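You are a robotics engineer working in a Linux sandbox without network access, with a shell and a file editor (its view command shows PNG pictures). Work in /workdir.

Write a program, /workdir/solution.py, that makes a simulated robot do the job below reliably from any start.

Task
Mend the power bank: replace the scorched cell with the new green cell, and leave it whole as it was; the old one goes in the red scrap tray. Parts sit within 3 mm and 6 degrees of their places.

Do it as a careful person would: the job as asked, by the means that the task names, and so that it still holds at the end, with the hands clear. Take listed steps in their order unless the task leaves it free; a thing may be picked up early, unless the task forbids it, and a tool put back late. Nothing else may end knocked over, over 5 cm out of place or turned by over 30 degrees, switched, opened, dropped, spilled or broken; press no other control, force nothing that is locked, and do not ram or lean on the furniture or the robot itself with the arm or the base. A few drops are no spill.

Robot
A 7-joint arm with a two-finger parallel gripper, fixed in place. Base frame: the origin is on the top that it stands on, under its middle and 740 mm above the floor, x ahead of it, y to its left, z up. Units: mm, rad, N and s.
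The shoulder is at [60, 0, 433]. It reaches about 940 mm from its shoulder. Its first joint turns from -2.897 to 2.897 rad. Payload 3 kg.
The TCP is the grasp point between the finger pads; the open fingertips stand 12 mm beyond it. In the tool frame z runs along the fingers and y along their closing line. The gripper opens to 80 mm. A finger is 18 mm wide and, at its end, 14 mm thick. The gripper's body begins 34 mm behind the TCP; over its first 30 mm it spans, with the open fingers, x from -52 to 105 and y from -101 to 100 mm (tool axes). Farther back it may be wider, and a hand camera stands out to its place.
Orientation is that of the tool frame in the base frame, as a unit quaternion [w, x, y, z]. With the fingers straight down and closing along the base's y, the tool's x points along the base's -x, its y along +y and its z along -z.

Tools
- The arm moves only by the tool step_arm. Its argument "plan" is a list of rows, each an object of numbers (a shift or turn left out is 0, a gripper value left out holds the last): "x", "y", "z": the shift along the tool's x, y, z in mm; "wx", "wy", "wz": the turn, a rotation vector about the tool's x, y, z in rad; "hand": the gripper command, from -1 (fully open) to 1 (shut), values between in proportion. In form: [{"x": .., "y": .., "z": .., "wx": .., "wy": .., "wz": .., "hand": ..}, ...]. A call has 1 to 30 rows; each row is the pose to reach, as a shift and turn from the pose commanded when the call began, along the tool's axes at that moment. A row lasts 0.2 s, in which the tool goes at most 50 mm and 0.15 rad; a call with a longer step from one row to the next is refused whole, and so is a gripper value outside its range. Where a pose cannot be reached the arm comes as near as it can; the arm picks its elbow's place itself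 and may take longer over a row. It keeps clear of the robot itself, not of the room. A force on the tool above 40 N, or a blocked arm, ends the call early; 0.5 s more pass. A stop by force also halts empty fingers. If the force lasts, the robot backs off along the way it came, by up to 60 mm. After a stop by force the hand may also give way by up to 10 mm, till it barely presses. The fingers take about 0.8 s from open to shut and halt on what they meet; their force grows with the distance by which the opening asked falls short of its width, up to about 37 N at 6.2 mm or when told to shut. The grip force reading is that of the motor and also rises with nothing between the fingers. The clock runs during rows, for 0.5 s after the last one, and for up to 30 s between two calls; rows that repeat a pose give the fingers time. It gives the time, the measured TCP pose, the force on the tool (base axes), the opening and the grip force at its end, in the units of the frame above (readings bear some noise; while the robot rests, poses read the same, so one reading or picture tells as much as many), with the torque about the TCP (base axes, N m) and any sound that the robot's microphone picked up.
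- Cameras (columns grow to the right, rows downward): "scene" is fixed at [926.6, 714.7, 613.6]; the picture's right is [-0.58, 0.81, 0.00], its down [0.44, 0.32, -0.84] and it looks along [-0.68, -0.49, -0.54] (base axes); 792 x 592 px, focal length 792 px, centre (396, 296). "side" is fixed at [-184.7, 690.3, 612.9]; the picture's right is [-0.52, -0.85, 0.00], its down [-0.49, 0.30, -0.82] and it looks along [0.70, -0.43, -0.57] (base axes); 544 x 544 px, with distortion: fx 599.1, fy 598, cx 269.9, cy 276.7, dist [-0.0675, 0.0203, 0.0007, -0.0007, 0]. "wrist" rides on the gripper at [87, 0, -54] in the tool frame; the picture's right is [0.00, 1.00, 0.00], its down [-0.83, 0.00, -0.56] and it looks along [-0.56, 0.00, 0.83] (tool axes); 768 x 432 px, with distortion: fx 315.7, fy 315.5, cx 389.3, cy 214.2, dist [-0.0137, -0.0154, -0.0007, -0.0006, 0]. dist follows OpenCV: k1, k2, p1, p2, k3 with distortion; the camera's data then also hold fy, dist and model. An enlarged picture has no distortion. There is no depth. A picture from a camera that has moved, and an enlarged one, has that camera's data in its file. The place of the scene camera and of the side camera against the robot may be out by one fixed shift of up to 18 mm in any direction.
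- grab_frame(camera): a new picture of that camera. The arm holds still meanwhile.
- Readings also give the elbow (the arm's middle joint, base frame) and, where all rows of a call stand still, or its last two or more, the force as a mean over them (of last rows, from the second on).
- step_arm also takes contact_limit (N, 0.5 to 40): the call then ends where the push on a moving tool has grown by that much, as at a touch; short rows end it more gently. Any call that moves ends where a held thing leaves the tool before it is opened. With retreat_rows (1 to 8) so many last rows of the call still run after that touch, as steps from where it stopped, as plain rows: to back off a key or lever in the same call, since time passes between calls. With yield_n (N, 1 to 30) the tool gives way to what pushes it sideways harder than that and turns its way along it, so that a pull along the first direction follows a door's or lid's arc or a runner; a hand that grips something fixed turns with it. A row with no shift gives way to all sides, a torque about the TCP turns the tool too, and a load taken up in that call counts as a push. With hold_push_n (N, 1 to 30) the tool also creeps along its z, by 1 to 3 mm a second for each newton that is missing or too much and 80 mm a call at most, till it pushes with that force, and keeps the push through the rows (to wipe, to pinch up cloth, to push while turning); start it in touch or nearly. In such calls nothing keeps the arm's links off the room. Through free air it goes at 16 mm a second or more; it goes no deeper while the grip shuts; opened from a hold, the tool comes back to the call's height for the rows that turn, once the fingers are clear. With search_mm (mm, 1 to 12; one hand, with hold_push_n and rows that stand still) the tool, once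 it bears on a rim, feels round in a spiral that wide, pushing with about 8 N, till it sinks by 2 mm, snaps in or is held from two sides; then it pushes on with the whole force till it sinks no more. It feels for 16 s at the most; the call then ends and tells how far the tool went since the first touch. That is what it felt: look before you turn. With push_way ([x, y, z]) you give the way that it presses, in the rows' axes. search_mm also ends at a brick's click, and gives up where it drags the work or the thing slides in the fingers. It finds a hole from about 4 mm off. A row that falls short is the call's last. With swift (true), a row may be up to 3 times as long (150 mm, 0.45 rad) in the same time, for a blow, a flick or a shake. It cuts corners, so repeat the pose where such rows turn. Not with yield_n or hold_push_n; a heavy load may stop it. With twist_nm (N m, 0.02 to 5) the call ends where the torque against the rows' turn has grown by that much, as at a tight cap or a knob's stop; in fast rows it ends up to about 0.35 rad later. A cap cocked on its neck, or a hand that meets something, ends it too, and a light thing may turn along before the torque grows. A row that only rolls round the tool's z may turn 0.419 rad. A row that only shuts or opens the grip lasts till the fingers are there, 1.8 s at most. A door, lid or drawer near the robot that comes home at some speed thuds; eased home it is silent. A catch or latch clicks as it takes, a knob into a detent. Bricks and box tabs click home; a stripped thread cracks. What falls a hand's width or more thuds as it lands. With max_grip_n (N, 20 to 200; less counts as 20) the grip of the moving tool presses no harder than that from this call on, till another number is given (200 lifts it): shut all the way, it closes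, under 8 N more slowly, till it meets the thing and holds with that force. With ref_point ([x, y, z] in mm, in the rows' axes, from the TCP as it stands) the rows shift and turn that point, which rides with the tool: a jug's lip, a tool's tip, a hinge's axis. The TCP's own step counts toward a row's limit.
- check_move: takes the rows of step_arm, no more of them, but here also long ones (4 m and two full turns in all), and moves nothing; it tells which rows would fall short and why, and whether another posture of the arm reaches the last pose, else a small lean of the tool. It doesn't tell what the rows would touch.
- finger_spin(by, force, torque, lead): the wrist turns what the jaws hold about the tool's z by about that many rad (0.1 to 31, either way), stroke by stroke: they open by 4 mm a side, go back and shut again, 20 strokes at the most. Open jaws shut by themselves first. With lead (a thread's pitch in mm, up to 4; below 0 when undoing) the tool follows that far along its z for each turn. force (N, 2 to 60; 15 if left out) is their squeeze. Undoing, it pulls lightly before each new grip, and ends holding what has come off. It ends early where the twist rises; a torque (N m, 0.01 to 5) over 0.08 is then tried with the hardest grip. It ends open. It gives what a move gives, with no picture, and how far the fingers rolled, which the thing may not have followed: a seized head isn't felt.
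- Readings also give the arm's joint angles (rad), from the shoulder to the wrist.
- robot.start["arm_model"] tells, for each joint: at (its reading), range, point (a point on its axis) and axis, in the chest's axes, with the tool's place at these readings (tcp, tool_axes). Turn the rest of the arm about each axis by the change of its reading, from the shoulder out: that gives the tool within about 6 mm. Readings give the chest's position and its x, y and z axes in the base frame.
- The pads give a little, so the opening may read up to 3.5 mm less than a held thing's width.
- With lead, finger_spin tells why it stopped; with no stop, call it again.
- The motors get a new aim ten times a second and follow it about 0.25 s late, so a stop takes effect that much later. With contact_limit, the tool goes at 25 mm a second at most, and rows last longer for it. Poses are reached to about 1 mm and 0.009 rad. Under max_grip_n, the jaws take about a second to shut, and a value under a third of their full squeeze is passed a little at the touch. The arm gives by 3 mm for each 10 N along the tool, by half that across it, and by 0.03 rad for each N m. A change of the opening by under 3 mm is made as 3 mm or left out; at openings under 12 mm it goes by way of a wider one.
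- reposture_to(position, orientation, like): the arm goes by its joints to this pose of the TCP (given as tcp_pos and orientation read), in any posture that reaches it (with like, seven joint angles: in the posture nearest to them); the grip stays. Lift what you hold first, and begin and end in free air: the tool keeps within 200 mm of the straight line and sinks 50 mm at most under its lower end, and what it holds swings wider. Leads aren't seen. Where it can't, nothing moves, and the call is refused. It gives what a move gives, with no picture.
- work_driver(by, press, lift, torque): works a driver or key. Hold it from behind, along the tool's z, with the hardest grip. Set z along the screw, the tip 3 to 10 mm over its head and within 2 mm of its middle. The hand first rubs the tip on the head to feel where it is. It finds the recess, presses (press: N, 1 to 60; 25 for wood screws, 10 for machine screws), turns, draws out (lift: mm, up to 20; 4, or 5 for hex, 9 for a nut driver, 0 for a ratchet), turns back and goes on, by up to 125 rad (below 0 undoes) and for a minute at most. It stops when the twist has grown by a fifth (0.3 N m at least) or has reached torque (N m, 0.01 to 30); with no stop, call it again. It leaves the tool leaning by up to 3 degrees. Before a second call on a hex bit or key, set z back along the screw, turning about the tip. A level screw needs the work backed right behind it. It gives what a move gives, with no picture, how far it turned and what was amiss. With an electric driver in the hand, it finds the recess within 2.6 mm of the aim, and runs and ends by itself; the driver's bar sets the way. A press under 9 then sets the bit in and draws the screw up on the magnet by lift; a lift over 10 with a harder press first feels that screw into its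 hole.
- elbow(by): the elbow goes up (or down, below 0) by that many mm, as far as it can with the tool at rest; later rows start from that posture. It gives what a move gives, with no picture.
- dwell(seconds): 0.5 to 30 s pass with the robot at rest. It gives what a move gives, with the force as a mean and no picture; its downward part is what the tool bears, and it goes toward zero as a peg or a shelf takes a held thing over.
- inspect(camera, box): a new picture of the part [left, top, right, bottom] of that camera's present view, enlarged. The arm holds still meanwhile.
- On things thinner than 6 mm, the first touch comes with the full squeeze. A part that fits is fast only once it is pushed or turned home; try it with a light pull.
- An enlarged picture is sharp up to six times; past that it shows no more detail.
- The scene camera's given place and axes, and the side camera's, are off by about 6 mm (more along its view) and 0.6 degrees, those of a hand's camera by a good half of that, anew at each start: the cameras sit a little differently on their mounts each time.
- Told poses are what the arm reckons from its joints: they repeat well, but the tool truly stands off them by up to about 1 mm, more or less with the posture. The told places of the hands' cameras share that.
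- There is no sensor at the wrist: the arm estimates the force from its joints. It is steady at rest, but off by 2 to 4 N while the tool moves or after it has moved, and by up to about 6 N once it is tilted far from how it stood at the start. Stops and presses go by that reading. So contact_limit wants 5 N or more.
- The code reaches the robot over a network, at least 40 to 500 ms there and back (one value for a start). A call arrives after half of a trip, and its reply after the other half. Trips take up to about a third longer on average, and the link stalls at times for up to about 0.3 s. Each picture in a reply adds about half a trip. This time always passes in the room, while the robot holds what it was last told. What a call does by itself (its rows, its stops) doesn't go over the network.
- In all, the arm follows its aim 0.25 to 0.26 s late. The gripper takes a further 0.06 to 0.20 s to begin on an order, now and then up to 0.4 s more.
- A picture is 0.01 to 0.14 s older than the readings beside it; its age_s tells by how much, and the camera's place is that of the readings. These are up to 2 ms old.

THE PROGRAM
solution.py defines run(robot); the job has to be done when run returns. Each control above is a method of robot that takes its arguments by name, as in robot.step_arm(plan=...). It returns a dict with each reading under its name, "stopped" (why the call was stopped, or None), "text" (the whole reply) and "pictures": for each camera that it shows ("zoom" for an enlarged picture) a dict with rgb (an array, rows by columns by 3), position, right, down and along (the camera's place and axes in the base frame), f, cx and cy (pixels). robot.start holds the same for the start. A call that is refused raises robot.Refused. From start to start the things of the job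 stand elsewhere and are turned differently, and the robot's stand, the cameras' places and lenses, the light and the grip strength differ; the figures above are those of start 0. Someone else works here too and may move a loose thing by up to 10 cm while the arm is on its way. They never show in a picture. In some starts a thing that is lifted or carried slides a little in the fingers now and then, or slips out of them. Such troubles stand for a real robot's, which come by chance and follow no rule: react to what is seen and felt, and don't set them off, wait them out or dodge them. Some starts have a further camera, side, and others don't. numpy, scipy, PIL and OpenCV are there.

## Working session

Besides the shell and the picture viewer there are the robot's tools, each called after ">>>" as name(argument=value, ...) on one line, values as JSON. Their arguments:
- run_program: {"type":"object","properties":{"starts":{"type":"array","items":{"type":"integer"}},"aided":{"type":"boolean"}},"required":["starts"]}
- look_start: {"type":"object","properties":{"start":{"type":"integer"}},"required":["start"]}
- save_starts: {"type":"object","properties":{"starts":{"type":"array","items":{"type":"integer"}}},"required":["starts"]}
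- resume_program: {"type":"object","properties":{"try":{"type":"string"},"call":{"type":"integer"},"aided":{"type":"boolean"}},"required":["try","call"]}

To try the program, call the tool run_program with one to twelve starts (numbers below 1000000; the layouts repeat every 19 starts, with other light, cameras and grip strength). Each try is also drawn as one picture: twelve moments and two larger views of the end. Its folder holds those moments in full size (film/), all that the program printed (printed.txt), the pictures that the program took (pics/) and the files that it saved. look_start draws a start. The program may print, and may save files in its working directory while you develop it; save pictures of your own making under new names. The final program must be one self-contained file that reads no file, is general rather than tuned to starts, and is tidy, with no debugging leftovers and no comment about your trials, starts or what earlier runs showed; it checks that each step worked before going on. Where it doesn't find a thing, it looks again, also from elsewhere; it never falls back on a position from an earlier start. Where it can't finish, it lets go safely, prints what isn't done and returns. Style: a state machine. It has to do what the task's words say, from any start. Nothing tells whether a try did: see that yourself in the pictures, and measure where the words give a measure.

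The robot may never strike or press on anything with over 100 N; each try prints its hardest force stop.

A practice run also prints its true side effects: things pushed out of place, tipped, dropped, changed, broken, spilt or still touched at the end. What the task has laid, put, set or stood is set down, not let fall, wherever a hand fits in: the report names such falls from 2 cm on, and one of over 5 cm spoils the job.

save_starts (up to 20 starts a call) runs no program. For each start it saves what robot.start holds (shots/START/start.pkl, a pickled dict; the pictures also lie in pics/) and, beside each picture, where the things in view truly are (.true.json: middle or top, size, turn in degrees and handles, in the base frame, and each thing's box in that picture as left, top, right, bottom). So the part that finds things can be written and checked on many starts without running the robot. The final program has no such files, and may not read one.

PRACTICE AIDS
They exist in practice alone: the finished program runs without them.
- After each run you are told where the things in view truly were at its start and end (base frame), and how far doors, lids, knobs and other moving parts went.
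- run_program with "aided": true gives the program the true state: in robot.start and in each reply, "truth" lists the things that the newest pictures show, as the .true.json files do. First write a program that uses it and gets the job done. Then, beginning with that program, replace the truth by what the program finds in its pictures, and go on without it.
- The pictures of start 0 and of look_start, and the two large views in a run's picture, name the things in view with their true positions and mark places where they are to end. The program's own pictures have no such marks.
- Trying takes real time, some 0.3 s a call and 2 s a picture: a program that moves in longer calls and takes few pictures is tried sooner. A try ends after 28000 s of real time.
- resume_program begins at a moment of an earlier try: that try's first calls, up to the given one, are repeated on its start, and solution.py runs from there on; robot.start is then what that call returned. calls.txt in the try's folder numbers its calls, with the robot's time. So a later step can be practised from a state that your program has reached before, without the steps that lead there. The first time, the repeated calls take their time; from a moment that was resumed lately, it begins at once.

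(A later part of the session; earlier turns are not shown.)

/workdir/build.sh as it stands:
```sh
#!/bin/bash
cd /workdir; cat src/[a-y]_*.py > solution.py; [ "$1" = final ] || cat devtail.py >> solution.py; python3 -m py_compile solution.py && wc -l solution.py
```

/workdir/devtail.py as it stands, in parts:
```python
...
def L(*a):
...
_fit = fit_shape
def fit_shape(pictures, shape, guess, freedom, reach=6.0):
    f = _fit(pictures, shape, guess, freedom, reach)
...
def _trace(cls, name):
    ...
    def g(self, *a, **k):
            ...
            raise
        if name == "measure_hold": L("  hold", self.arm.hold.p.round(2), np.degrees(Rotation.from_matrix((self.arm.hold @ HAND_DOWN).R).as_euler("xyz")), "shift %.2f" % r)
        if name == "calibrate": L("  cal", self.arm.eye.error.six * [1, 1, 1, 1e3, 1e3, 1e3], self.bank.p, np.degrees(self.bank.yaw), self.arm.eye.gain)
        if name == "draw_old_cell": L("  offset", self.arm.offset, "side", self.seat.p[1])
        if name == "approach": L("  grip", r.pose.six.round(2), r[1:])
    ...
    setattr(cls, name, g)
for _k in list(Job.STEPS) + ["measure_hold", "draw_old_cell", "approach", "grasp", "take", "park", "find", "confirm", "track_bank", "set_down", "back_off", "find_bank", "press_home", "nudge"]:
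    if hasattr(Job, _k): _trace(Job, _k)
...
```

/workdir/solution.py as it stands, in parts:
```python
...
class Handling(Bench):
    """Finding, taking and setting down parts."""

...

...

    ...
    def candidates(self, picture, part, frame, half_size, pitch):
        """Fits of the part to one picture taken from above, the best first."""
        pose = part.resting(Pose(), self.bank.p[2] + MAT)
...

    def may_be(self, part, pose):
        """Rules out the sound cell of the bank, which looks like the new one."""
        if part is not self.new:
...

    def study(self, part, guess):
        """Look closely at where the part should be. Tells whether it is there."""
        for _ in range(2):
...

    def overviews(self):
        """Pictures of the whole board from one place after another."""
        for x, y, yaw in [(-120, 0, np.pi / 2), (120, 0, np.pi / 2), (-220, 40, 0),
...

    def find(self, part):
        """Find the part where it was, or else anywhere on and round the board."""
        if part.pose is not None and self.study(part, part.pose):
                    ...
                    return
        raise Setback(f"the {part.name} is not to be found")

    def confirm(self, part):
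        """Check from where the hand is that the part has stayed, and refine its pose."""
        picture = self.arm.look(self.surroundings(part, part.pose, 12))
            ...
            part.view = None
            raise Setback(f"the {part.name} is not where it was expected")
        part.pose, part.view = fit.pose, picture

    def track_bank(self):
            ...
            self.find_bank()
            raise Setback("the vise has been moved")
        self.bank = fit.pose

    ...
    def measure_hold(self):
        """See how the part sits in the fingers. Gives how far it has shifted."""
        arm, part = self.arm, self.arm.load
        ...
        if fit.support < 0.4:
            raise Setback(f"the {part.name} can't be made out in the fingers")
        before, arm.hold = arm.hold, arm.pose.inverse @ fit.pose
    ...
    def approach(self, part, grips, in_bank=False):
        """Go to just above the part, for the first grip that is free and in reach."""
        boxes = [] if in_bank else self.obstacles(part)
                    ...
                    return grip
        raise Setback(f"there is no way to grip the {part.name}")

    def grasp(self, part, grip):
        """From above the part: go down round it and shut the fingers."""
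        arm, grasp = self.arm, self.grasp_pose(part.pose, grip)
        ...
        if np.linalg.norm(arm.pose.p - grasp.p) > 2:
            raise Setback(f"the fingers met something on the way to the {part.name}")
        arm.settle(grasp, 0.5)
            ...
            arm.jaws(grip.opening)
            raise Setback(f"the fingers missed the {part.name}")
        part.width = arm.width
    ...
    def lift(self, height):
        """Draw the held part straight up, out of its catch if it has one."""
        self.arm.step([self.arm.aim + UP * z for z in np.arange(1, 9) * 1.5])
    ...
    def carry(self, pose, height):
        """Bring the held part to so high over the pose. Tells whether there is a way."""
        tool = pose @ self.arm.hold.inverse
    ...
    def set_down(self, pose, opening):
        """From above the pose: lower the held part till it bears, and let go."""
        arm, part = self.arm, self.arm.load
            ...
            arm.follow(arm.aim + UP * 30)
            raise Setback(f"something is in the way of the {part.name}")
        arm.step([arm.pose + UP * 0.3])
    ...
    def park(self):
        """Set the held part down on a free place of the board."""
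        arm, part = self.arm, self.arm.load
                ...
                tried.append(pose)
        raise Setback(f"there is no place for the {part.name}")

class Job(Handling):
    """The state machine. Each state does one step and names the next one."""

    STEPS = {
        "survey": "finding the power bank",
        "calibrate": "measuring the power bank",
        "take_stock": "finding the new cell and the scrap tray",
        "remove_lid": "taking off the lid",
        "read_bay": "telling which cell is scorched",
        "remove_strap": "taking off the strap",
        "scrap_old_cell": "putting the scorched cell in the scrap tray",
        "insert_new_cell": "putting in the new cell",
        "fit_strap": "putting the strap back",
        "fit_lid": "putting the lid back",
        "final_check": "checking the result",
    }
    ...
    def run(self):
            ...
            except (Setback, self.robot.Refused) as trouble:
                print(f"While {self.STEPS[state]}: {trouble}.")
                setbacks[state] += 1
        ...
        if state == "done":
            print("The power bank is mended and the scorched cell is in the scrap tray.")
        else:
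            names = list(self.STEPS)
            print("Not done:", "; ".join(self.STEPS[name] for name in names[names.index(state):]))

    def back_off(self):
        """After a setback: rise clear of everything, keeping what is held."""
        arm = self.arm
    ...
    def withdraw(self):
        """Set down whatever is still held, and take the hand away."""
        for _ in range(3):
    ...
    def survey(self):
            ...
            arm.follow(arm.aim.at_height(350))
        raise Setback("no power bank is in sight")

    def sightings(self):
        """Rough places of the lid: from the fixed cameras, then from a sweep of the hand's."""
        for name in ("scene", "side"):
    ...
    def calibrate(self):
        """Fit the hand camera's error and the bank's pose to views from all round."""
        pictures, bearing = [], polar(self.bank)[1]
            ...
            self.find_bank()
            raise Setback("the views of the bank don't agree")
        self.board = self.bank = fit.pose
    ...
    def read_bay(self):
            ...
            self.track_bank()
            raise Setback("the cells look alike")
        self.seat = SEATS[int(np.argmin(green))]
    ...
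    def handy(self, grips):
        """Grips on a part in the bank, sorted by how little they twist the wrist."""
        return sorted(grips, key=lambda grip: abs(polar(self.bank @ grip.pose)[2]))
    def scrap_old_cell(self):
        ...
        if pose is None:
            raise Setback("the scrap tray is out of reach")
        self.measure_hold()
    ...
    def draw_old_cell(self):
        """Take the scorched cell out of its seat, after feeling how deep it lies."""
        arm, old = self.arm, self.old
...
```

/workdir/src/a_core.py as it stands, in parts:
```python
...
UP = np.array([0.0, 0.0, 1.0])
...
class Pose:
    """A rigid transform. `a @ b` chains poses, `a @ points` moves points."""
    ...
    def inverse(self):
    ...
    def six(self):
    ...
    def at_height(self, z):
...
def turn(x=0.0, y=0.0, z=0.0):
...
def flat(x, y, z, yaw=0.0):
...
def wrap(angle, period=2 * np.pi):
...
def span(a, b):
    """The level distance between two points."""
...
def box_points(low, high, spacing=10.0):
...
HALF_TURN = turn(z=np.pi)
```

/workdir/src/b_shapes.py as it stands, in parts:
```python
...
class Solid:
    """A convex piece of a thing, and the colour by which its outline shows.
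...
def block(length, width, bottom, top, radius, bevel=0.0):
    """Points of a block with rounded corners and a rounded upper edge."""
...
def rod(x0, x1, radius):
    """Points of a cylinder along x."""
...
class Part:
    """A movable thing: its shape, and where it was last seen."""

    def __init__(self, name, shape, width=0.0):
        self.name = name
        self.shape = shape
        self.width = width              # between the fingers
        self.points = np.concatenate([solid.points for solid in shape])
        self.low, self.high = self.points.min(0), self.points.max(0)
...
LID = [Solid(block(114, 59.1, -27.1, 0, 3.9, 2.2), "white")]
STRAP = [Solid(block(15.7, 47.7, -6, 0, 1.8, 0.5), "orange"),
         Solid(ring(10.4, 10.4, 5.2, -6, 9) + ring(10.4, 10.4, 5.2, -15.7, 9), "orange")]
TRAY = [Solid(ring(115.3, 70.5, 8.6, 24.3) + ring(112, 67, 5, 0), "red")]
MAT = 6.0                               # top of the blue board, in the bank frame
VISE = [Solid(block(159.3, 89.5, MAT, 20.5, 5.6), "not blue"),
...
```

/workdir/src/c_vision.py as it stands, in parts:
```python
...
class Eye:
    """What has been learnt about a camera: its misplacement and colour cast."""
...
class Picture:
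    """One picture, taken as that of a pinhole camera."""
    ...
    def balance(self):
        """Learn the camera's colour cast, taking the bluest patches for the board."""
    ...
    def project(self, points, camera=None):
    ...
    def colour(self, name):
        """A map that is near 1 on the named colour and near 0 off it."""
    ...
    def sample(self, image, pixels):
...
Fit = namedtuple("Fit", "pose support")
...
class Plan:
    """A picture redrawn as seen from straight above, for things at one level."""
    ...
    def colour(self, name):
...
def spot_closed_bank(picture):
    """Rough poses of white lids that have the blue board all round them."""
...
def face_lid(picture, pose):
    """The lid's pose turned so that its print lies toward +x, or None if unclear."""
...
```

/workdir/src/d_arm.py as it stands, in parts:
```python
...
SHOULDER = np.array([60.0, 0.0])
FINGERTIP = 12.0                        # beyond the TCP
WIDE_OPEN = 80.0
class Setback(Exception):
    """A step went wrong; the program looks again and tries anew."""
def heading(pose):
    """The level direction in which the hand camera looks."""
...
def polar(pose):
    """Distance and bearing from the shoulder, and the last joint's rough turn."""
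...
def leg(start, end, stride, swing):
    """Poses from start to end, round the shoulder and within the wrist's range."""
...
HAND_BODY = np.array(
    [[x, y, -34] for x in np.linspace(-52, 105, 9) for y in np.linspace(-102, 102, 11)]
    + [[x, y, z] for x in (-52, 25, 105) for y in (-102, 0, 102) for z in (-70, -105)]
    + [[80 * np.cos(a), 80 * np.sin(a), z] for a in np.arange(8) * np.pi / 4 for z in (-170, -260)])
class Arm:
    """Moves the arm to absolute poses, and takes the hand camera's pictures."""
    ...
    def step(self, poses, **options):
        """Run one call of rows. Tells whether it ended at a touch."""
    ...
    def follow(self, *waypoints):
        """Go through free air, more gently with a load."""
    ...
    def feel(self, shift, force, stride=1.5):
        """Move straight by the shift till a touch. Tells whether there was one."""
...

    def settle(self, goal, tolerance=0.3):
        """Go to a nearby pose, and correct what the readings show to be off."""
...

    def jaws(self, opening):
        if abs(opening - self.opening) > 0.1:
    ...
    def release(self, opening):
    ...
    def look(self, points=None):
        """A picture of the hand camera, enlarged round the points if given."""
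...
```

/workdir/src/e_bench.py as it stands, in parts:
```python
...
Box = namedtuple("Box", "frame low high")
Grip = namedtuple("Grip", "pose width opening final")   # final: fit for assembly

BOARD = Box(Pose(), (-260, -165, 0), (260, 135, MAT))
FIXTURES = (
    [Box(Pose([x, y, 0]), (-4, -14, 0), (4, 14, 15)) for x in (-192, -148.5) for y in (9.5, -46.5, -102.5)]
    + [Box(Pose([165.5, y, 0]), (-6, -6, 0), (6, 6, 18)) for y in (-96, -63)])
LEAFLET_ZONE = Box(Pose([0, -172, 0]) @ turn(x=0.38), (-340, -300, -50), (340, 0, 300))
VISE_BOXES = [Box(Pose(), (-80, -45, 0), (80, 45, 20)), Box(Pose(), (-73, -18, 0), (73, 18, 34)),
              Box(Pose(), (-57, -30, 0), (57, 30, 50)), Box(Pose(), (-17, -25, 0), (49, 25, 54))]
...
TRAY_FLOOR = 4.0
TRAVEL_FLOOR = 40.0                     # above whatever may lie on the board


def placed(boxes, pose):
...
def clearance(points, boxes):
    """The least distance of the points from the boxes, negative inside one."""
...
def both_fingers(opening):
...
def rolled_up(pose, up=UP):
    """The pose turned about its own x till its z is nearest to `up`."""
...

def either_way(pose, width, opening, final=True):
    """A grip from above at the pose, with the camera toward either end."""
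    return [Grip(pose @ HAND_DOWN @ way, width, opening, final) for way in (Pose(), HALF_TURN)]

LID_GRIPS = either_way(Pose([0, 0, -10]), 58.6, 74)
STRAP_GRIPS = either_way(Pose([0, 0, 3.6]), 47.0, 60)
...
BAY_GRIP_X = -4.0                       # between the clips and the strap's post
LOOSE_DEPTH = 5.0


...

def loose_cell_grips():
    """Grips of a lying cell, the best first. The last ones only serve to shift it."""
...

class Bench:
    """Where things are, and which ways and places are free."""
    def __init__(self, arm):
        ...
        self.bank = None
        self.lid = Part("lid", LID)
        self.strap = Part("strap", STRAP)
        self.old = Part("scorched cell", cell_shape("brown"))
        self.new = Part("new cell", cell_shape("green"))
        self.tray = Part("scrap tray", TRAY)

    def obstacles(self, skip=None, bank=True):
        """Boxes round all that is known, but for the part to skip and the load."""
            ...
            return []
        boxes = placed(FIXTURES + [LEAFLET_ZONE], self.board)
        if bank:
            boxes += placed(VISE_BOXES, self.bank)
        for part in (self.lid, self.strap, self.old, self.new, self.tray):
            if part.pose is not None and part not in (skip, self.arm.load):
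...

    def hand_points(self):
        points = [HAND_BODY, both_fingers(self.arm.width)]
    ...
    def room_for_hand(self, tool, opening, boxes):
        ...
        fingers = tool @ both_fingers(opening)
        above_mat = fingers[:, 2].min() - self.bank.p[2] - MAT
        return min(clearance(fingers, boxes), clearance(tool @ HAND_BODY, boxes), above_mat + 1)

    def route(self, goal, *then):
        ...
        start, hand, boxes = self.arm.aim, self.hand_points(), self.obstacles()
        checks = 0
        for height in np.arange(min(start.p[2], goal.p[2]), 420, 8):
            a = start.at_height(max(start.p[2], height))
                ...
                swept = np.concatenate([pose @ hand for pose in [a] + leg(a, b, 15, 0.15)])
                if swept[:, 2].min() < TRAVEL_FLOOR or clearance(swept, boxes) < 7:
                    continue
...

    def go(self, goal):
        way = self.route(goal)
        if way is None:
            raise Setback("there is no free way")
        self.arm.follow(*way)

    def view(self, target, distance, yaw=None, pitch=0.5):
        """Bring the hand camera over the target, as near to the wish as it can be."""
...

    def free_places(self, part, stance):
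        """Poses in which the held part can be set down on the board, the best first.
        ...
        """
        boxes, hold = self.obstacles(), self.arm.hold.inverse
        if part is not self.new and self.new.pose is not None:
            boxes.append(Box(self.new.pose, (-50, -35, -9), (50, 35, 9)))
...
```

```bash
cd /workdir && cp -r src tmp/src_018 && python3 - <<'EOF'
def sub(f,a,b):
    s=open(f).read(); assert s.count(a)==1,(f,a,s.count(a)); open(f,'w').write(s.replace(a,b))
B='src/b_shapes.py'
s=open(B).read()
s=s[:s.index('MAT = 6.0')]+'''SCRAP = [Solid(rod(-21.5, 32.6, 9.15), "not red")]     # a cell as it shows in the tray
MAT = 6.0                               # top of the blue board, in the bank frame
LID_HOME = Pose([0, 0, 63.0])
STRAP_HOME = Pose([31.3, 0, 60.5])
SEATS = [Pose([16.0, side * 15.55, 44.4]) for side in (1, -1)]
VISE = [Solid(block(159.3, 89.5, MAT, 20.5, 5.6), "not blue"), Solid(block(146, 40, 21, 35, 1))]
CLOSED_BANK = VISE + [Solid(LID_HOME @ LID[0].points, "white"), Solid(block(115, 60, 21, 35.5, 3))]
OPEN_BANK = VISE + [Solid(block(116, 61, 21, 42, 3)),
                    Solid(Pose([16, 0, 0]) @ block(68, 55, 42, 55, 1))]
'''
s=s.replace('''    def __init__(self, name, shape, width=0.0):
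        self.name = name
        self.shape = shape
        self.width = width              # between the fingers
''','''    def __init__(self, name, shape, home=None):
        self.name = name
        self.shape = shape
        self.home = home                # its place in the bank frame
        self.width = 0.0                # between the fingers
''')
open(B,'w').write(s)

D='src/d_arm.py'
s=open(D).read()
a=s.index('    def settle('); b=s.index('    def jaws(')
s=s[:a]+'''    def settle(self, goal, tolerance):
        """Go to a nearby pose, and correct what the readings show to be off."""
        self.follow(goal)
        for _ in range(6):
            miss = goal.p - self.pose.p
            if (np.abs(miss @ goal.R) <= tolerance).all():
                return
            self.step([self.aim + miss * 0.5])

'''+s[b:]
open(D,'w').write(s)

E='src/e_bench.py'
sub(E,'''Grip = namedtuple("Grip", "pose width opening final")   # final: fit for assembly

BOARD = Box(Pose(), (-260, -165, 0), (260, 135, MAT))
''','''Grip = namedtuple("Grip", "pose width opening")

BOARD = Box(Pose(), (-260, -165, -500), (260, 135, MAT))
''')
sub(E,'''TRAVEL_FLOOR = 40.0                     # above whatever may lie on the board
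''','''TRAVEL_FLOOR = 40.0                     # above whatever may lie on the board
BLIND_FLOOR = 300.0                     # above whatever may stand on the table
''')
sub(E,'''def either_way(pose, width, opening, final=True):''','''def either_way(pose, width, opening):''')
sub(E,'''width, opening, final) for way''','''width, opening) for way''')
s=open(E).read()
a=s.index('def loose_cell_grips'); b=s.index('class Bench')
s=s[:a]+'''# Grips of a lying cell, the best first. The last ones only serve to shift it.
CELL_GRIPS = [grip
              for roll, opening in [(0, 32), (0, 25), (0.12, 25), (-0.12, 25), (0.21, 24), (-0.21, 24)]
              for x in (BAY_GRIP_X, 0, -9)
              for grip in either_way(turn(x=roll) @ Pose([x, 0, FINGERTIP - 5 + 12 * abs(roll)]),
                                     CELL_WIDTH, opening)]
SHIFTING_GRIPS = [grip
                  for pitch in (0, 0.35, -0.35)
                  for x, yaw, width in [(x, 0, CELL_WIDTH) for x in (0, 11, -11, 20, -20)]
                  + [(0, np.pi / 2, 64.0)]
                  for grip in either_way(flat(x, 0, 0, yaw) @ turn(y=pitch) @ Pose([0, 0, FINGERTIP - 4]),
                                         width, width + 10)]


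'''+s[b:]
s=s.replace('LOOSE_DEPTH = 5.0\n','')
open(E,'w').write(s)
sub(E,'''Part("lid", LID)''','''Part("lid", LID, LID_HOME)''')
sub(E,'''Part("strap", STRAP)''','''Part("strap", STRAP, STRAP_HOME)''')
sub(E,'''    def obstacles(self, skip=None, bank=True):''','''    def obstacles(self, skip=None):''')
sub(E,'''        boxes = placed(FIXTURES + [LEAFLET_ZONE], self.board)
        if bank:
            boxes += placed(VISE_BOXES, self.bank)
''','''        boxes = placed(FIXTURES + [LEAFLET_ZONE], self.board) + placed(VISE_BOXES, self.bank)
''')
sub(E,'''    def hand_points(self):''','''    def is_home(self, part, slack=4.0):
        """Whether the part is so near its place in the bank, and the right way round."""
        ends = np.array([[part.low[0], 0, 0], [part.high[0], 0, 0]])
        return np.linalg.norm(part.pose @ ends - (self.bank @ part.home) @ ends, axis=1).max() < slack

    def hand_points(self):''')
sub(E,'''        above_mat = fingers[:, 2].min() - self.bank.p[2] - MAT
        return min(clearance(fingers, boxes), clearance(tool @ HAND_BODY, boxes), above_mat + 1)
''','''        ground = min(clearance(fingers, placed([BOARD], self.board)),
                     fingers[:, 2].min() - self.board.p[2])
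        return min(clearance(fingers, boxes), clearance(tool @ HAND_BODY, boxes), ground + 2)
''')
sub(E,'''        checks = 0
        for height in np.arange(min(start.p[2], goal.p[2]), 420, 8):''','''        floor, checks = BLIND_FLOOR if self.board is None else TRAVEL_FLOOR, 0
        for height in np.arange(min(start.p[2], goal.p[2]), 420, 8):''')
sub(E,'''swept[:, 2].min() < TRAVEL_FLOOR or''','''swept[:, 2].min() < floor or''')
sub(E,'''    def go(self, goal):
        way = self.route(goal)
        if way is None:
            raise Setback("there is no free way")
        self.arm.follow(*way)

''','')
s=open(E).read()
a=s.index('    def free_places')
s=s[:a]+'''    def free_places(self, part):
        """Poses in which the held part can be set down on the board, the best first."""
        boxes, hold = self.obstacles(), self.arm.hold.inverse
        if part is not self.new and self.new.pose is not None:
            boxes.append(Box(self.new.pose, (-50, -35, -9), (50, 35, 9)))
        outline = box_points(part.low, part.high, 12)
        body = np.r_[outline, hold @ both_fingers(min(part.width + 14, WIDE_OPEN))]
        level = MAT - part.low[2]
        spots = [self.board @ [x, y, level] for x in range(-220, 221, 15) for y in range(-125, 111, 15)]
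        spots.sort(key=lambda spot: span(spot, self.bank.p) + 0.3 * span(spot, self.arm.aim.p))
        for gap in (25, 10):
            for yaw in (0, np.pi / 2, -np.pi / 2, np.pi):
                for spot in spots:
                    pose = flat(*spot, self.bank.yaw + yaw)
                    on_board = np.abs((self.board.inverse @ pose) @ outline - [0, -15, 0])[:, :2]
                    radius, _, twist = polar(pose @ hold)
                    if ((on_board < [252, 142]).all() and radius > 280 and abs(twist) < 2.6
                            and clearance(pose @ body, boxes) > gap
                            and clearance(pose @ hold @ HAND_BODY, boxes) > gap / 3):
                        yield pose
'''
open(E,'w').write(s)
EOF
cat > src/f_job.py <<'EOF'


# ------------------------------------------------------------- handling parts

HOVER = 45.0                            # the last look is from this far back
CARRY_HEIGHT = TRAVEL_FLOOR - MAT + 3
LOOSE = [8, 8, 4, 0.05, 0.1, 0.2]       # how unsure a spotted pose is
IN_HAND = [4, 1, 4, 0.03, 0.2, 0.03]    # how a part may shift in the fingers


class Handling(Bench):
    """Finding, taking and setting down parts."""

    def __init__(self, arm):
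        super().__init__(arm)
        self.misses = Counter()         # of each grip

    def is_cell(self, part):
        return part in (self.old, self.new)

    def freedom(self, part, spread):
        return np.multiply(spread, [1, 1, 1, not self.is_cell(part), 1, 1])

    def surroundings(self, part, pose, margin):
        return pose @ box_points(part.low - [margin, margin, 0], part.high + [margin, margin, 0], 200)

    def candidates(self, picture, part, frame, half_size, pitch):
        """Fits of the part to one picture taken from above, the best first."""
        height = self.board.p[2] + MAT - part.low[2]
        plan = Plan(picture, frame, half_size, height + (part is self.tray) * 20, pitch)
        local = self.board.inverse @ plan.points
        allowed = (local[..., 1] > -185) & (local[..., 1] < 240) & (np.abs(local[..., 0]) < 380)
        fits = [fit_shape([picture], part.shape, guess.at_height(height), self.freedom(part, LOOSE), 8)
                for _, guess in plan.spot(part.shape, allowed)]
        return sorted((fit for fit in fits if self.may_be(part, fit.pose)), key=lambda fit: -fit.support)

    def may_be(self, part, pose):
        """Rules out the sound cell of the bank, which looks like the new one."""
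        if part is not self.new:
            return True
        return all(np.linalg.norm((self.bank @ seat).p - pose.p) > 12
                   for seat in SEATS if seat is not self.new.home)

    def study(self, part, guess):
        """Look closely at where the part should be. Tells whether it is there."""
        for _ in range(2):
            self.view(guess.p, 130 + part.high[0] + 30 * bool(self.arm.load))
            picture = self.arm.look(self.surroundings(part, guess, 30))
            fits = [fit_shape([picture], part.shape, guess, self.freedom(part, LOOSE))]
            if fits[0].support < 0.75 or not self.may_be(part, fits[0].pose):
                fits += self.candidates(self.arm.look(), part, flat(*guess.p), (130, 130), 1.0)
            fits = [fit for fit in fits if fit.support > 0.5 and self.may_be(part, fit.pose)]
            if not fits:
                return False
            best = max(fits, key=lambda fit: fit.support).pose
            if not self.is_cell(part) and best.R[:, 0] @ guess.R[:, 0] < 0:
                best = best @ HALF_TURN
            if span(best.p, guess.p) < 20:
                part.pose = (part is self.lid and face_lid(picture, best)) or best
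                part.view = picture
                return True
            guess = best
        return False

    def overviews(self):
        """Pictures of the whole board from one place after another."""
        for x, y, yaw in [(-120, 0, np.pi / 2), (120, 0, np.pi / 2), (-220, 40, 0),
                          (220, 40, np.pi), (0, 60, -np.pi / 2)]:
            self.view(self.board @ [x, y, MAT], 330, self.board.yaw + yaw)
            yield self.arm.look()

    def find(self, part):
        """Find the part where it was, or else anywhere on and round the board."""
        if part.pose is not None and self.study(part, part.pose):
            return
        for picture in self.overviews():
            for fit in self.candidates(picture, part, self.board, (380, 240), 2.0):
                if fit.support > 0.3 and self.study(part, fit.pose):
                    return
        raise Setback(f"the {part.name} is not to be found")

    def confirm(self, part):
        """Check from where the hand is that the part has stayed, and refine its pose."""
        picture = self.arm.look(self.surroundings(part, part.pose, 12))
        pictures = [picture] + [part.view] * (part.view is not None)
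        fit = fit_shape(pictures, part.shape, part.pose, self.freedom(part, [3, 3, 3, 0.1, 0.1, 0.1]), 4)
        if fit.support < 0.45:
            part.view = None
            raise Setback(f"the {part.name} is not where it was expected")
        part.pose, part.view = fit.pose, picture

    def sight_bank(self):
        """The pose of the open bank, as it looks from where the hand is."""
        fit = fit_shape([self.arm.look(self.bank @ VISE[0].points)], OPEN_BANK, self.bank,
                        [1, 1, 0, 0, 0, 0.015], 4)
        if fit.support < 0.55 or span(fit.pose.p, self.bank.p) > 2.5:
            self.find_bank()
            raise Setback("the vise was not where it was expected")
        return fit.pose

    def find_bank(self):
        """Find the vise anew, and with it what lies on it."""
        for distance, swing in [(260, 0), (360, np.pi / 2), (360, -np.pi / 2)]:
            self.view(self.bank.p, distance, heading(self.arm.aim) + swing)
            picture = self.arm.look()
            plan = Plan(picture, self.bank, (220, 220), self.bank.p[2] + 20, 2.0)
            near = np.linalg.norm(plan.points - self.bank.p, axis=2) < 115
            for guess in [self.bank] + [pose for _, pose in plan.spot(VISE, near)]:
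                yaw = self.bank.yaw + wrap(guess.yaw - self.bank.yaw, np.pi)
                fit = fit_shape([picture], OPEN_BANK, flat(*guess.p[:2], self.bank.p[2], yaw),
                                [8, 8, 0, 0, 0, 0.2], 10)
                if fit.support > 0.75:
                    for part in (self.lid, self.strap, self.old, self.new):
                        if part.pose is not None and self.over_bank(part):
                            part.pose = fit.pose @ self.bank.inverse @ part.pose
                    self.bank = fit.pose
                    return

    def measure_hold(self):
        """See how the part sits in the fingers."""
        arm, part = self.arm, self.arm.load
        guess = arm.pose @ arm.hold
        picture = arm.look(self.surroundings(part, guess, 5))
        lengthwise = abs(arm.hold.R[0, 0]) > 0.5
        spread = self.freedom(part, IN_HAND if lengthwise else [1, 4, 4, 0, 0.03, 0.03])
        fit = fit_shape([picture], part.shape, guess, spread, 4)
        for pitch in (0, 0.25, -0.25):
            if fit.support < 0.7:
                other = fit_shape([picture], part.shape, arm.pose @ turn(y=pitch) @ arm.hold, spread, 10)
                fit = max(fit, other, key=lambda fit: fit.support)
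        if fit.support < 0.4:
            raise Setback(f"the {part.name} can't be made out in the fingers")
        arm.hold = arm.pose.inverse @ fit.pose
        if self.is_cell(part):
            arm.hold = rolled_up(arm.hold, -UP)

    def grasp_pose(self, part, grip):
        pose = rolled_up(part.pose) if self.is_cell(part) else part.pose
        return pose @ grip.pose @ Pose(-self.arm.offset)

    def approach(self, part, grips):
        """Go to just above the part, for the first grip that is free and in reach."""
        boxes = [] if self.over_bank(part) else self.obstacles(part)
        for gap in (4, 1):
            for grip in sorted(grips, key=lambda grip: self.misses[part, grip] // 2):
                grasp = self.grasp_pose(part, grip)
                hover = grasp @ Pose([0, 0, -HOVER])
                if min(self.room_for_hand(pose @ Pose(self.arm.offset), grip.opening, boxes)
                       for pose in [hover] + leg(hover, grasp, 8, 1)) < gap:
                    continue
                way = self.route(hover, grasp)
                if way:
                    self.arm.follow(*way)
                    return grip
        raise Setback(f"there is no way to grip the {part.name}")

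    def grasp(self, part, grip):
        """From above the part: go down round it and shut the fingers."""
        arm, grasp = self.arm, self.grasp_pose(part, grip)
        self.misses[part, grip] += 1
        part.view = None
        arm.jaws(grip.opening)
        back = grasp @ Pose([0, 0, (grip.pose.inverse @ part.points)[:, 2].min() - FINGERTIP - 4])
        arm.follow(back)
        arm.feel(grasp.p - back.p, 7, 3)
        if np.linalg.norm(arm.pose.p - grasp.p) > 2.5:
            raise Setback(f"the fingers met something on the way to the {part.name}")
        arm.settle(grasp, (1.5, 0.6, 0.5))
        arm.jaws(0)
        if abs(arm.width - grip.width) > 3:
            arm.jaws(grip.opening)
            raise Setback(f"the fingers missed the {part.name}")
        self.misses[part, grip] -= 1
        part.width = arm.width
        arm.load, arm.hold = part, Pose(arm.offset) @ grip.pose.inverse
        arm.heard.clear()
        arm.follow(arm.pose)

    def lift(self, height):
        """Draw the held part straight up, out of its catch if it has one."""
        self.arm.step([self.arm.aim + UP * z for z in np.arange(1, 9) * 1.5])
        self.arm.follow(self.arm.aim + UP * (height - 12))
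        self.measure_hold()

    def take(self, part, grips):
        """Pick up a part that has just been found lying loose."""
        grip = self.approach(part, grips)
        self.confirm(part)
        self.grasp(part, grip)
        self.lift(CARRY_HEIGHT)

    def carry(self, pose, height):
        """Bring the held part to so high over the pose. Tells whether there is a way."""
        tool = pose @ self.arm.hold.inverse
        way = self.route(tool + UP * height, tool)
        if way:
            self.arm.follow(*way)
            self.measure_hold()
        return bool(way)

    def set_down(self, pose, opening):
        """From above the pose: lower the held part till it bears, and let go."""
        arm, part = self.arm, self.arm.load
        tool = pose @ arm.hold.inverse
        arm.follow(tool.at_height(arm.aim.p[2]))
        if not arm.feel(UP * (tool.p[2] + 6 - arm.aim.p[2]), 7, 5):
            arm.feel(-UP * 14, 5)
        if arm.pose.p[2] > tool.p[2] + 7:
            self.blocked.append(Box(pose, part.low, part.high))
            arm.follow(tool + UP * (CARRY_HEIGHT + 15))
            raise Setback(f"something is in the way of the {part.name}")
        self.let_go(opening)

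    def let_go(self, opening):
        arm = self.arm
        arm.step([arm.pose + UP * 0.3])
        arm.release(opening)
        arm.follow(arm.aim @ Pose([0, 0, -HOVER]))

    def park(self):
        """Set the held part down on a free place of the board."""
        part, tried = self.arm.load, []
        for pose in self.free_places(part):
            if all(span(pose.p, other.p) > 35 or pose.yaw != other.yaw for other in tried):
                if self.carry(pose, CARRY_HEIGHT):
                    return self.set_down(pose, min(part.width + 14, WIDE_OPEN))
                tried.append(pose)
                if len(tried) > 25:
                    break
        raise Setback(f"there is no place for the {part.name}")

    def press_home(self, part):
        """Press on the middle of the part with the shut fingertips."""
        arm = self.arm
        top = rolled_up(part.pose) @ Pose([0, 0, part.high[2] + FINGERTIP])
        self.approach(part, self.handy(either_way(part.pose.inverse @ top, 0, 0)))
        arm.jaws(0)
        arm.feel(-UP * (HOVER - 6), 7, 5)
        arm.feel(-UP * 22, 10 if self.is_cell(part) else 28, 1.0)
        arm.follow(arm.aim + UP * HOVER)
        part.view = None

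    def handy(self, grips):
        """Grips on a part in the bank, sorted by how little they twist the wrist."""
        return sorted(grips, key=lambda grip: abs(polar(self.bank @ grip.pose)[2]))


# -------------------------------------------------------------------- the job

CALIBRATION_VIEWS = [                   # wrist turn, pitch, sidestep, distance
    (-1.7, 0.5, 80, 190), (-0.9, 0.0, -80, 170), (0.0, 0.5, -100, 170), (0.0, -0.1, 90, 170),
    (1.0, 0.3, 0, 150), (1.8, 0.0, 60, 170), (1.8, 0.55, -70, 200)]
LID_CLEAR = 33.0                        # so high over its place a part is clear of the bank
STRAP_CLEAR = 19.0
NUDGES = [(0, 0), (0, 0.6), (0, -0.6), (0, 1.2), (0, -1.2), (1, 0.3), (-1, -0.3), (1, -0.6), (-1, 0.6)]


class Job(Handling):
    """The state machine. Each state does one step and names the next one."""

    STEPS = {
        "survey": "finding the power bank",
        "calibrate": "measuring the power bank",
        "take_stock": "finding the new cell and the scrap tray",
        "remove_lid": "taking off the lid",
        "read_bay": "telling which cell is scorched",
        "remove_strap": "taking off the strap",
        "scrap_old_cell": "putting the scorched cell in the scrap tray",
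        "insert_new_cell": "putting in the new cell",
        "fit_strap": "putting the strap back",
        "fit_lid": "putting the lid back",
        "final_check": "checking the result",
    }
    TRIES = 10

    def __init__(self, robot):
        super().__init__(Arm(robot))
        self.robot = robot
        self.bay_grip = None            # that with which the scorched cell came out

    def run(self):
        state, tries = "survey", Counter()
        while state != "done" and tries[state] < self.TRIES:
            tries[state] += 1
            try:
                state = getattr(self, state)()
            except (Setback, self.robot.Refused) as trouble:
                print(f"While {self.STEPS[state]}: {trouble}.")
                self.back_off()
        self.withdraw()
        if state == "done":
            print("The power bank is mended and the scorched cell is in the scrap tray.")
        else:
            names = list(self.STEPS)
            print("Not done:", "; ".join(self.STEPS[name] for name in names[names.index(state):]))

    def back_off(self):
        """After a setback: rise clear of everything, keeping what is held."""
        arm = self.arm
        lowest = (arm.pose @ self.hand_points())[:, 2].min()
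        if lowest < 70:
            with suppress(Setback, self.robot.Refused):
                arm.follow(arm.pose @ Pose([0, 0, -min(70 - lowest, 25)]) + UP * max(45 - lowest, 0))

    def withdraw(self):
        """Set down whatever is still held, and take the hand away."""
        arm = self.arm
        for _ in range(3):
            with suppress(Setback, self.robot.Refused):
                if arm.load:
                    self.park()
                break
            self.back_off()
        with suppress(Setback, self.robot.Refused):
            if arm.load:
                arm.feel(-UP * arm.pose.p[2], 7, 5)
                self.let_go(min(arm.width + 10, WIDE_OPEN))
            arm.follow(arm.aim.at_height(max(arm.aim.p[2], 220)))

    # The states, in their order.

    def survey(self):
        """Find the closed bank and which way it points."""
        arm = self.arm
        arm.jaws(WIDE_OPEN)
        for rough in self.sightings():
            self.view(rough.p, 250, polar(rough)[1], 0.45)
            picture = arm.look().balance()
            for guess in spot_closed_bank(picture)[:1]:
                picture = arm.look(self.surroundings(self.lid, guess, 20))
                fit = fit_shape([picture], LID, guess, [10, 10, 5, 0, 0, 0.2], 12)
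                lid = face_lid(picture, fit.pose)
                if fit.support > 0.5 and lid:
                    self.board = self.bank = lid @ LID_HOME.inverse
                    self.lid.pose = lid
                    return "calibrate"
        raise Setback("no power bank is in sight")

    def sightings(self):
        """Rough places of the lid: from the fixed cameras, then from a sweep of the hand's."""
        for name in ("scene", "side"):
            if name in self.robot.start["pictures"]:
                data = self.robot.grab_frame(camera=name)["pictures"][name]
                yield from spot_closed_bank(Picture(data, Eye()).balance())[:1]
        for bearing in np.radians([30, -30, 80, -80]):
            target = np.r_[SHOULDER + 450 * np.array([np.cos(bearing), np.sin(bearing)]), 0]
            self.view(target, 480, bearing, 0.45)
            yield from spot_closed_bank(self.arm.look().balance())[:1]

    def calibrate(self):
        """Fit the hand camera's error and the bank's pose to views from all round."""
        pictures, bearing = [], polar(self.bank)[1]
        for twist, pitch, sidestep, distance in CALIBRATION_VIEWS:
            yaw = bearing + np.pi / 4 + twist
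            target = (self.bank @ LID_HOME).p + turn(z=yaw) @ [0, sidestep, 0]
            self.view(target, distance, yaw, pitch)
            pictures.append(self.arm.look(self.bank @ box_points((-85, -50, MAT), (85, 50, 50), 200)))
        fit = Fit(self.bank, 0)
        for shape, reach in [(CLOSED_BANK[2:3], 22), (CLOSED_BANK, 6), (CLOSED_BANK, 2)]:
            fit = fit_shape(pictures, shape, fit.pose,
                            [8, 8, 6, 0, 0, 0.05, 5, 5, 5, 0.01, 0.01, 0.01], reach)
        if fit.support < 0.6:
            self.arm.eye.error = Pose()
            self.find_bank()
            raise Setback("the views of the bank don't agree")
        self.board = self.bank = fit.pose
        self.lid.pose = self.bank @ LID_HOME
        return "take_stock"

    def take_stock(self):
        """Make sure of the new cell and the tray before the bank is opened."""
        for picture in self.overviews():
            for part in (self.new, self.tray):
                if part.pose is None:
                    fits = self.candidates(picture, part, self.board, (380, 240), 2.0)
                    if fits and fits[0].support > 0.5:
                        part.pose = fits[0].pose
            if self.new.pose is not None and self.tray.pose is not None:
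                return "remove_lid"
        for part in (self.new, self.tray):
            self.find(part)
        return "remove_lid"

    def remove_lid(self):
        self.remove(self.lid, LID_GRIPS, LID_CLEAR)
        return "read_bay"

    def read_bay(self):
        """The scorched cell is the one that is not green."""
        self.view(self.bank @ [5, 0, 45], 170)
        bank = self.sight_bank()
        picture = self.arm.look(bank @ VISE[0].points)
        wrapper = box_points((-18, -6, 7), (0, 6, 7), 1.5)
        green = [picture.sample(picture.colour("green"), picture.project(bank @ seat @ wrapper)).mean()
                 for seat in SEATS]
        if abs(green[0] - green[1]) < 0.15:
            raise Setback("the cells look alike")
        self.old.home = self.new.home = SEATS[int(np.argmin(green))]
        for part in (self.old, self.strap):
            part.pose, part.view = self.bank @ part.home, picture
        return "remove_strap"

    def remove_strap(self):
        self.remove(self.strap, STRAP_GRIPS, STRAP_CLEAR)
        return "scrap_old_cell"

    def remove(self, part, grips, height):
        """Pull a part off the bank and park it, noting just where it sat."""
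        arm = self.arm
        if not arm.load:
            if part.view is None:
                self.find(part)
            if self.is_home(part):
                grip = self.approach(part, self.handy(grips))
                self.confirm(part)
                self.grasp(part, grip)
                self.measure_hold()
                arm.offset[1] = arm.hold.p[1]
                seated = arm.pose @ arm.hold
                self.lift(height)
                part.home = self.sight_bank().inverse @ seated
            else:
                self.find_bank()
                self.find(part)
                if self.is_home(part):
                    raise Setback("the vise has been moved")
                if not self.over_bank(part):
                    return
                self.take(part, grips)
        self.park()
        self.confirm(part)

    def scrap_old_cell(self):
        arm, old = self.arm, self.old
        self.find(self.tray)
        if not arm.load:
            if old.view is None:
                if self.tray_is_filled():
                    return "final_check" if self.is_home(self.lid) else "insert_new_cell"
                self.find(old)
            if self.is_home(old):
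                self.draw_old_cell()
            else:
                self.take(old, CELL_GRIPS + SHIFTING_GRIPS)
        middle = self.tray.pose @ [0, 0, TRAY_FLOOR + CELL_RADIUS]
        poses = sorted((flat(*middle, self.tray.pose.yaw + yaw) for yaw in (0, np.pi)),
                       key=lambda pose: abs(polar(pose @ arm.hold.inverse)[2] - polar(arm.aim)[2]))
        pose = next((pose for pose in poses if self.carry(pose, 34)), None)
        if pose is None:
            raise Setback("the scrap tray is out of reach")
        self.confirm(self.tray)
        if span(self.tray.pose.p, middle) > 6:
            raise Setback("the scrap tray has been moved")
        self.set_down(pose, old.width + 9)
        return "scrap_old_cell"

    def tray_is_filled(self):
        """Whether the picture just taken of the tray shows a cell on its floor."""
        tray, picture = self.tray.pose, self.tray.view
        height = tray.p[2] + TRAY_FLOOR + CELL_RADIUS
        plan = Plan(picture, flat(*tray.p, tray.yaw), (54, 32), height, 1.0)
        inside = (np.abs(tray.inverse @ plan.points)[..., :2] < [46, 24]).all(2)
        for _, guess in plan.spot(SCRAP, inside):
            fit = fit_shape([picture], SCRAP, guess @ Pose([-5, 0, 0]), [8, 8, 4, 0, 0.1, 0.2], 8)
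            if fit.support > 0.5 and abs(fit.pose.p[2] - height) < 10:
                self.old.pose = fit.pose
                return True
        return False

    def draw_old_cell(self):
        """Take the scorched cell out of its seat, after feeling how deep it lies."""
        arm, old = self.arm, self.old
        old.pose = self.bank @ old.home
        self.bay_grip = self.approach(old, self.handy(bay_grips(np.sign(old.home.p[1]))))
        old.pose = self.sight_bank() @ old.home
        touch = self.grasp_pose(old, self.bay_grip) @ Pose([0, 0, -BAY_DEPTH - CELL_RADIUS])
        arm.jaws(0)
        arm.follow(touch @ Pose([0, 0, -6]))
        if arm.feel(touch.R[:, 2] * 12, 5, 1.0):
            arm.offset[2] -= np.clip((touch.inverse @ arm.pose).p[2], -3, 3)
        arm.follow(touch @ Pose([0, 0, -7]))
        self.grasp(old, self.bay_grip)
        self.lift(22)

    def insert_new_cell(self):
        arm, new = self.arm, self.new
        if not arm.load:
            self.find(new)
            if self.is_home(new, 8):
                self.view(new.pose.p, 150, pitch=0.0)
                self.confirm(new)
                if self.is_home(new, 2.2):
                    return "fit_strap"
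                self.take(new, [self.bay_grip])
            else:
                ahead = self.bay_grip.pose.R[:, 0]
                self.take(new, sorted(CELL_GRIPS, key=lambda grip: grip.pose.R[:, 0] @ ahead < 0)
                          + SHIFTING_GRIPS)
        seat = new.home @ turn(x=-np.sign(new.home.p[1]) * BAY_LEAN)
        if self.fits_bay() and self.carry(self.bank @ seat, 26) and self.fits_bay():
            tool = self.sight_bank() @ seat @ arm.hold.inverse
            too_deep = max(FINGERTIP + arm.offset[2] - arm.hold.p[2] - BAY_DEPTH, 0)
            arm.follow(tool + UP * 16)
            arm.feel(-UP * (16 - too_deep), 5)
            self.let_go(BAY_OPENING)
        else:
            self.park()
        return "insert_new_cell"

    def fits_bay(self):
        """Whether the cell is so held that the fingers pass the clips and the post."""
        hold = self.arm.hold
        return abs(hold.R[0, 0]) > 0.992 and abs(hold.inverse.p[0] - BAY_GRIP_X) < 7

    def fit_strap(self):
        self.refit(self.strap, STRAP_GRIPS, STRAP_CLEAR, 11)
        return "fit_lid"

    def fit_lid(self):
        self.refit(self.lid, LID_GRIPS, LID_CLEAR, 22)
        return "final_check"

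    def refit(self, part, grips, height, free):
        """Put a part back and press it till it snaps. Till `free` over its place it meets nothing."""
        arm = self.arm
        if not arm.load:
            self.find(part)
            if not self.is_home(part):
                self.take(part, self.handy(grips))
        if arm.load:
            if not self.carry(self.bank @ part.home, height):
                self.park()
                raise Setback("the bank is out of reach with this grip")
            bank = self.sight_bank()
            for nudge in NUDGES:
                tool = bank @ Pose([*nudge, 0]) @ part.home @ arm.hold.inverse
                arm.follow(tool + UP * free)
                arm.feel(-UP * (free + 4), 7)
                if arm.pose.p[2] < tool.p[2] + 3:
                    break
                arm.follow(arm.pose.at_height(tool.p[2] + free))
            else:
                raise Setback(f"the {part.name} catches on the way down")
            arm.feel(-UP * 13, 20, 1.0)
            self.let_go(grips[0].opening)
            self.confirm(part)
        if "snap" not in arm.heard:
            self.press_home(part)
        self.find(part)
        if not self.is_home(part, 2.5):
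            raise Setback(f"the {part.name} is not in its place")

    def final_check(self):
        self.find(self.tray)
        if not self.tray_is_filled():
            self.old.view = None
            return "scrap_old_cell"
        self.find(self.lid)
        return "done" if self.is_home(self.lid) else "fit_lid"


def run(robot):
    Job(robot).run()
EOF
python3 - <<'EOF'
def sub(f,a,b):
    s=open(f).read(); assert s.count(a)==1,(f,a,s.count(a)); open(f,'w').write(s.replace(a,b))
E='/workdir/src/e_bench.py'
sub(E,'''        self.tray = Part("scrap tray", TRAY)
''','''        self.tray = Part("scrap tray", TRAY)
        self.blocked = []               # places where something unknown was met
''')
sub(E,'''        boxes, hold = self.obstacles(), self.arm.hold.inverse
''','''        boxes, hold = self.obstacles() + self.blocked, self.arm.hold.inverse
''')
T='/workdir/devtail.py'
sub(T,''', "shift %.2f" % r)''',')')
sub(T,'''self.seat.p[1])''','''self.old.home.p[1])
        if name == "remove": L("  home", a[0].home.six.round(3))
        if name == "tray_is_filled": L("  filled", r)''')
sub(T,'''"track_bank",''','''"sight_bank", "remove", "tray_is_filled",''')
EOF
./build.sh
```

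```text
1452 solution.py
```

>>> run_program(starts=[0,1,2,4], aided=true)

```text
start 0: the program ran to its end; ended at 261 s after 221 calls; force stops 0; side effects: none; picture: runs/019_start0/film.png
truly, at the start (base frame, mm): green cell middle [235.0, 282.0, 15.0], turned 173.0 degrees; power bank lid middle [475.0, 280.0, 49.0], turned -180.0 degrees; red scrap tray top [290.0, 365.0, 10.0], turned -180.0 degrees; scrap tray middle [290.0, 365.0, 19.0], turned -180.0 degrees; clamped power bank middle [475.0, 280.0, 29.0], turned -180.0 degrees
truly, at the end (base frame, mm): green cell middle [491.0, 296.0, 45.0], turned 180.0 degrees; power bank lid middle [475.0, 280.0, 49.0], turned 180.0 degrees; scorched cell middle [291.0, 362.0, 19.0], turned 180.0 degrees; red scrap tray top [290.0, 365.0, 10.0], turned 180.0 degrees; clamped power bank middle [475.0, 280.0, 29.0], turned 180.0 degrees; blue job board middle [475.0, 265.0, 9.0], turned 180.0 degrees; scrap tray middle [290.0, 365.0, 19.0], turned 180.0 degrees; power bank leaflet middle [397.0, -27.0, 133.0], turned 171.0 degrees
The power bank is mended and the scorched cell is in the scrap tray.

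start 1: the program ran to its end; ended at 279 s after 269 calls; force stops 0; side effects: none; picture: runs/019_start1/film.png
truly, at the start (base frame, mm): green cell middle [293.0, -49.0, 15.0], turned -162.0 degrees; power bank lid middle [499.0, -173.0, 49.0], turned 135.0 degrees; red scrap tray top [428.0, 18.0, 10.0], turned 135.0 degrees; scrap tray middle [428.0, 18.0, 19.0], turned 135.0 degrees; clamped power bank middle [499.0, -173.0, 29.0], turned 135.0 degrees; blue job board middle [488.0, -184.0, 9.0], turned 135.0 degrees
truly, at the end (base frame, mm): green cell middle [521.0, -174.0, 45.0], turned 135.0 degrees; power bank lid middle [499.0, -173.0, 49.0], turned 135.0 degrees; scorched cell middle [426.0, 15.0, 19.0], turned 135.0 degrees; red scrap tray top [428.0, 18.0, 10.0], turned 135.0 degrees; clamped power bank middle [499.0, -173.0, 29.0], turned 135.0 degrees; blue job board middle [488.0, -184.0, 9.0], turned 135.0 degrees; scrap tray middle [428.0, 18.0, 19.0], turned 135.0 degrees; power bank leaflet middle [329.0, -427.0, 133.0], turned 129.0 degrees
The power bank is mended and the scorched cell is in the scrap tray.

start 2: the program ran to its end; ended at 215 s after 213 calls; force stops 0; side effects: none; picture: runs/019_start2/film.png
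truly, at the start (base frame, mm): green cell middle [214.0, 267.0, 15.0], turned -85.0 degrees; power bank lid middle [425.0, 280.0, 49.0], turned -180.0 degrees; red scrap tray top [240.0, 365.0, 10.0], turned -180.0 degrees; power bank leaflet middle [401.0, -27.0, 133.0], turned 172.0 degrees; clamped power bank middle [425.0, 280.0, 29.0], turned -180.0 degrees; blue job board middle [425.0, 265.0, 9.0], turned -180.0 degrees; scrap tray middle [240.0, 365.0, 19.0], turned -180.0 degrees
truly, at the end (base frame, mm): green cell middle [441.0, 295.0, 45.0], turned -180.0 degrees; power bank lid middle [425.0, 280.0, 49.0], turned 180.0 degrees; scorched cell middle [239.0, 362.0, 19.0], turned -180.0 degrees; red scrap tray top [240.0, 365.0, 10.0], turned -180.0 degrees; clamped power bank middle [425.0, 280.0, 29.0], turned 180.0 degrees; blue job board middle [425.0, 265.0, 9.0], turned 180.0 degrees; scrap tray middle [240.0, 365.0, 19.0], turned -180.0 degrees; power bank leaflet middle [401.0, -27.0, 133.0], turned 172.0 degrees
The power bank is mended and the scorched cell is in the scrap tray.

start 4: the program ran to its end; ended at 463 s after 355 calls; force stops 0; side effects: none; picture: runs/019_start4/film.png
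truly, at the start (base frame, mm): green cell middle [303.0, -61.0, 15.0], turned 24.0 degrees; power bank lid middle [499.0, -173.0, 49.0], turned 135.0 degrees; red scrap tray top [428.0, 18.0, 10.0], turned 135.0 degrees; scrap tray middle [428.0, 18.0, 19.0], turned 135.0 degrees; clamped power bank middle [499.0, -173.0, 29.0], turned 135.0 degrees
truly, at the end (base frame, mm): green cell middle [499.0, -195.0, 45.0], turned 135.0 degrees; green cell middle [403.0, -234.0, 15.0], turned -135.0 degrees; cell strap middle [689.0, -223.0, 14.0], turned -136.0 degrees; power bank lid middle [637.0, -274.0, 20.0], turned 135.0 degrees; scorched cell middle [425.0, 17.0, 19.0], turned 135.0 degrees; red scrap tray top [428.0, 18.0, 10.0], turned 135.0 degrees; clamped power bank middle [499.0, -173.0, 29.0], turned 135.0 degrees; blue job board middle [488.0, -184.0, 9.0], turned 135.0 degrees; power bank leaflet middle [279.0, -404.0, 133.0], turned 129.0 degrees; scrap tray middle [428.0, 18.0, 19.0], turned 135.0 degrees
While putting in the new cell: the new cell has left the fingers.
Not done: putting in the new cell; putting the strap back; putting the lid back; checking the result
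```

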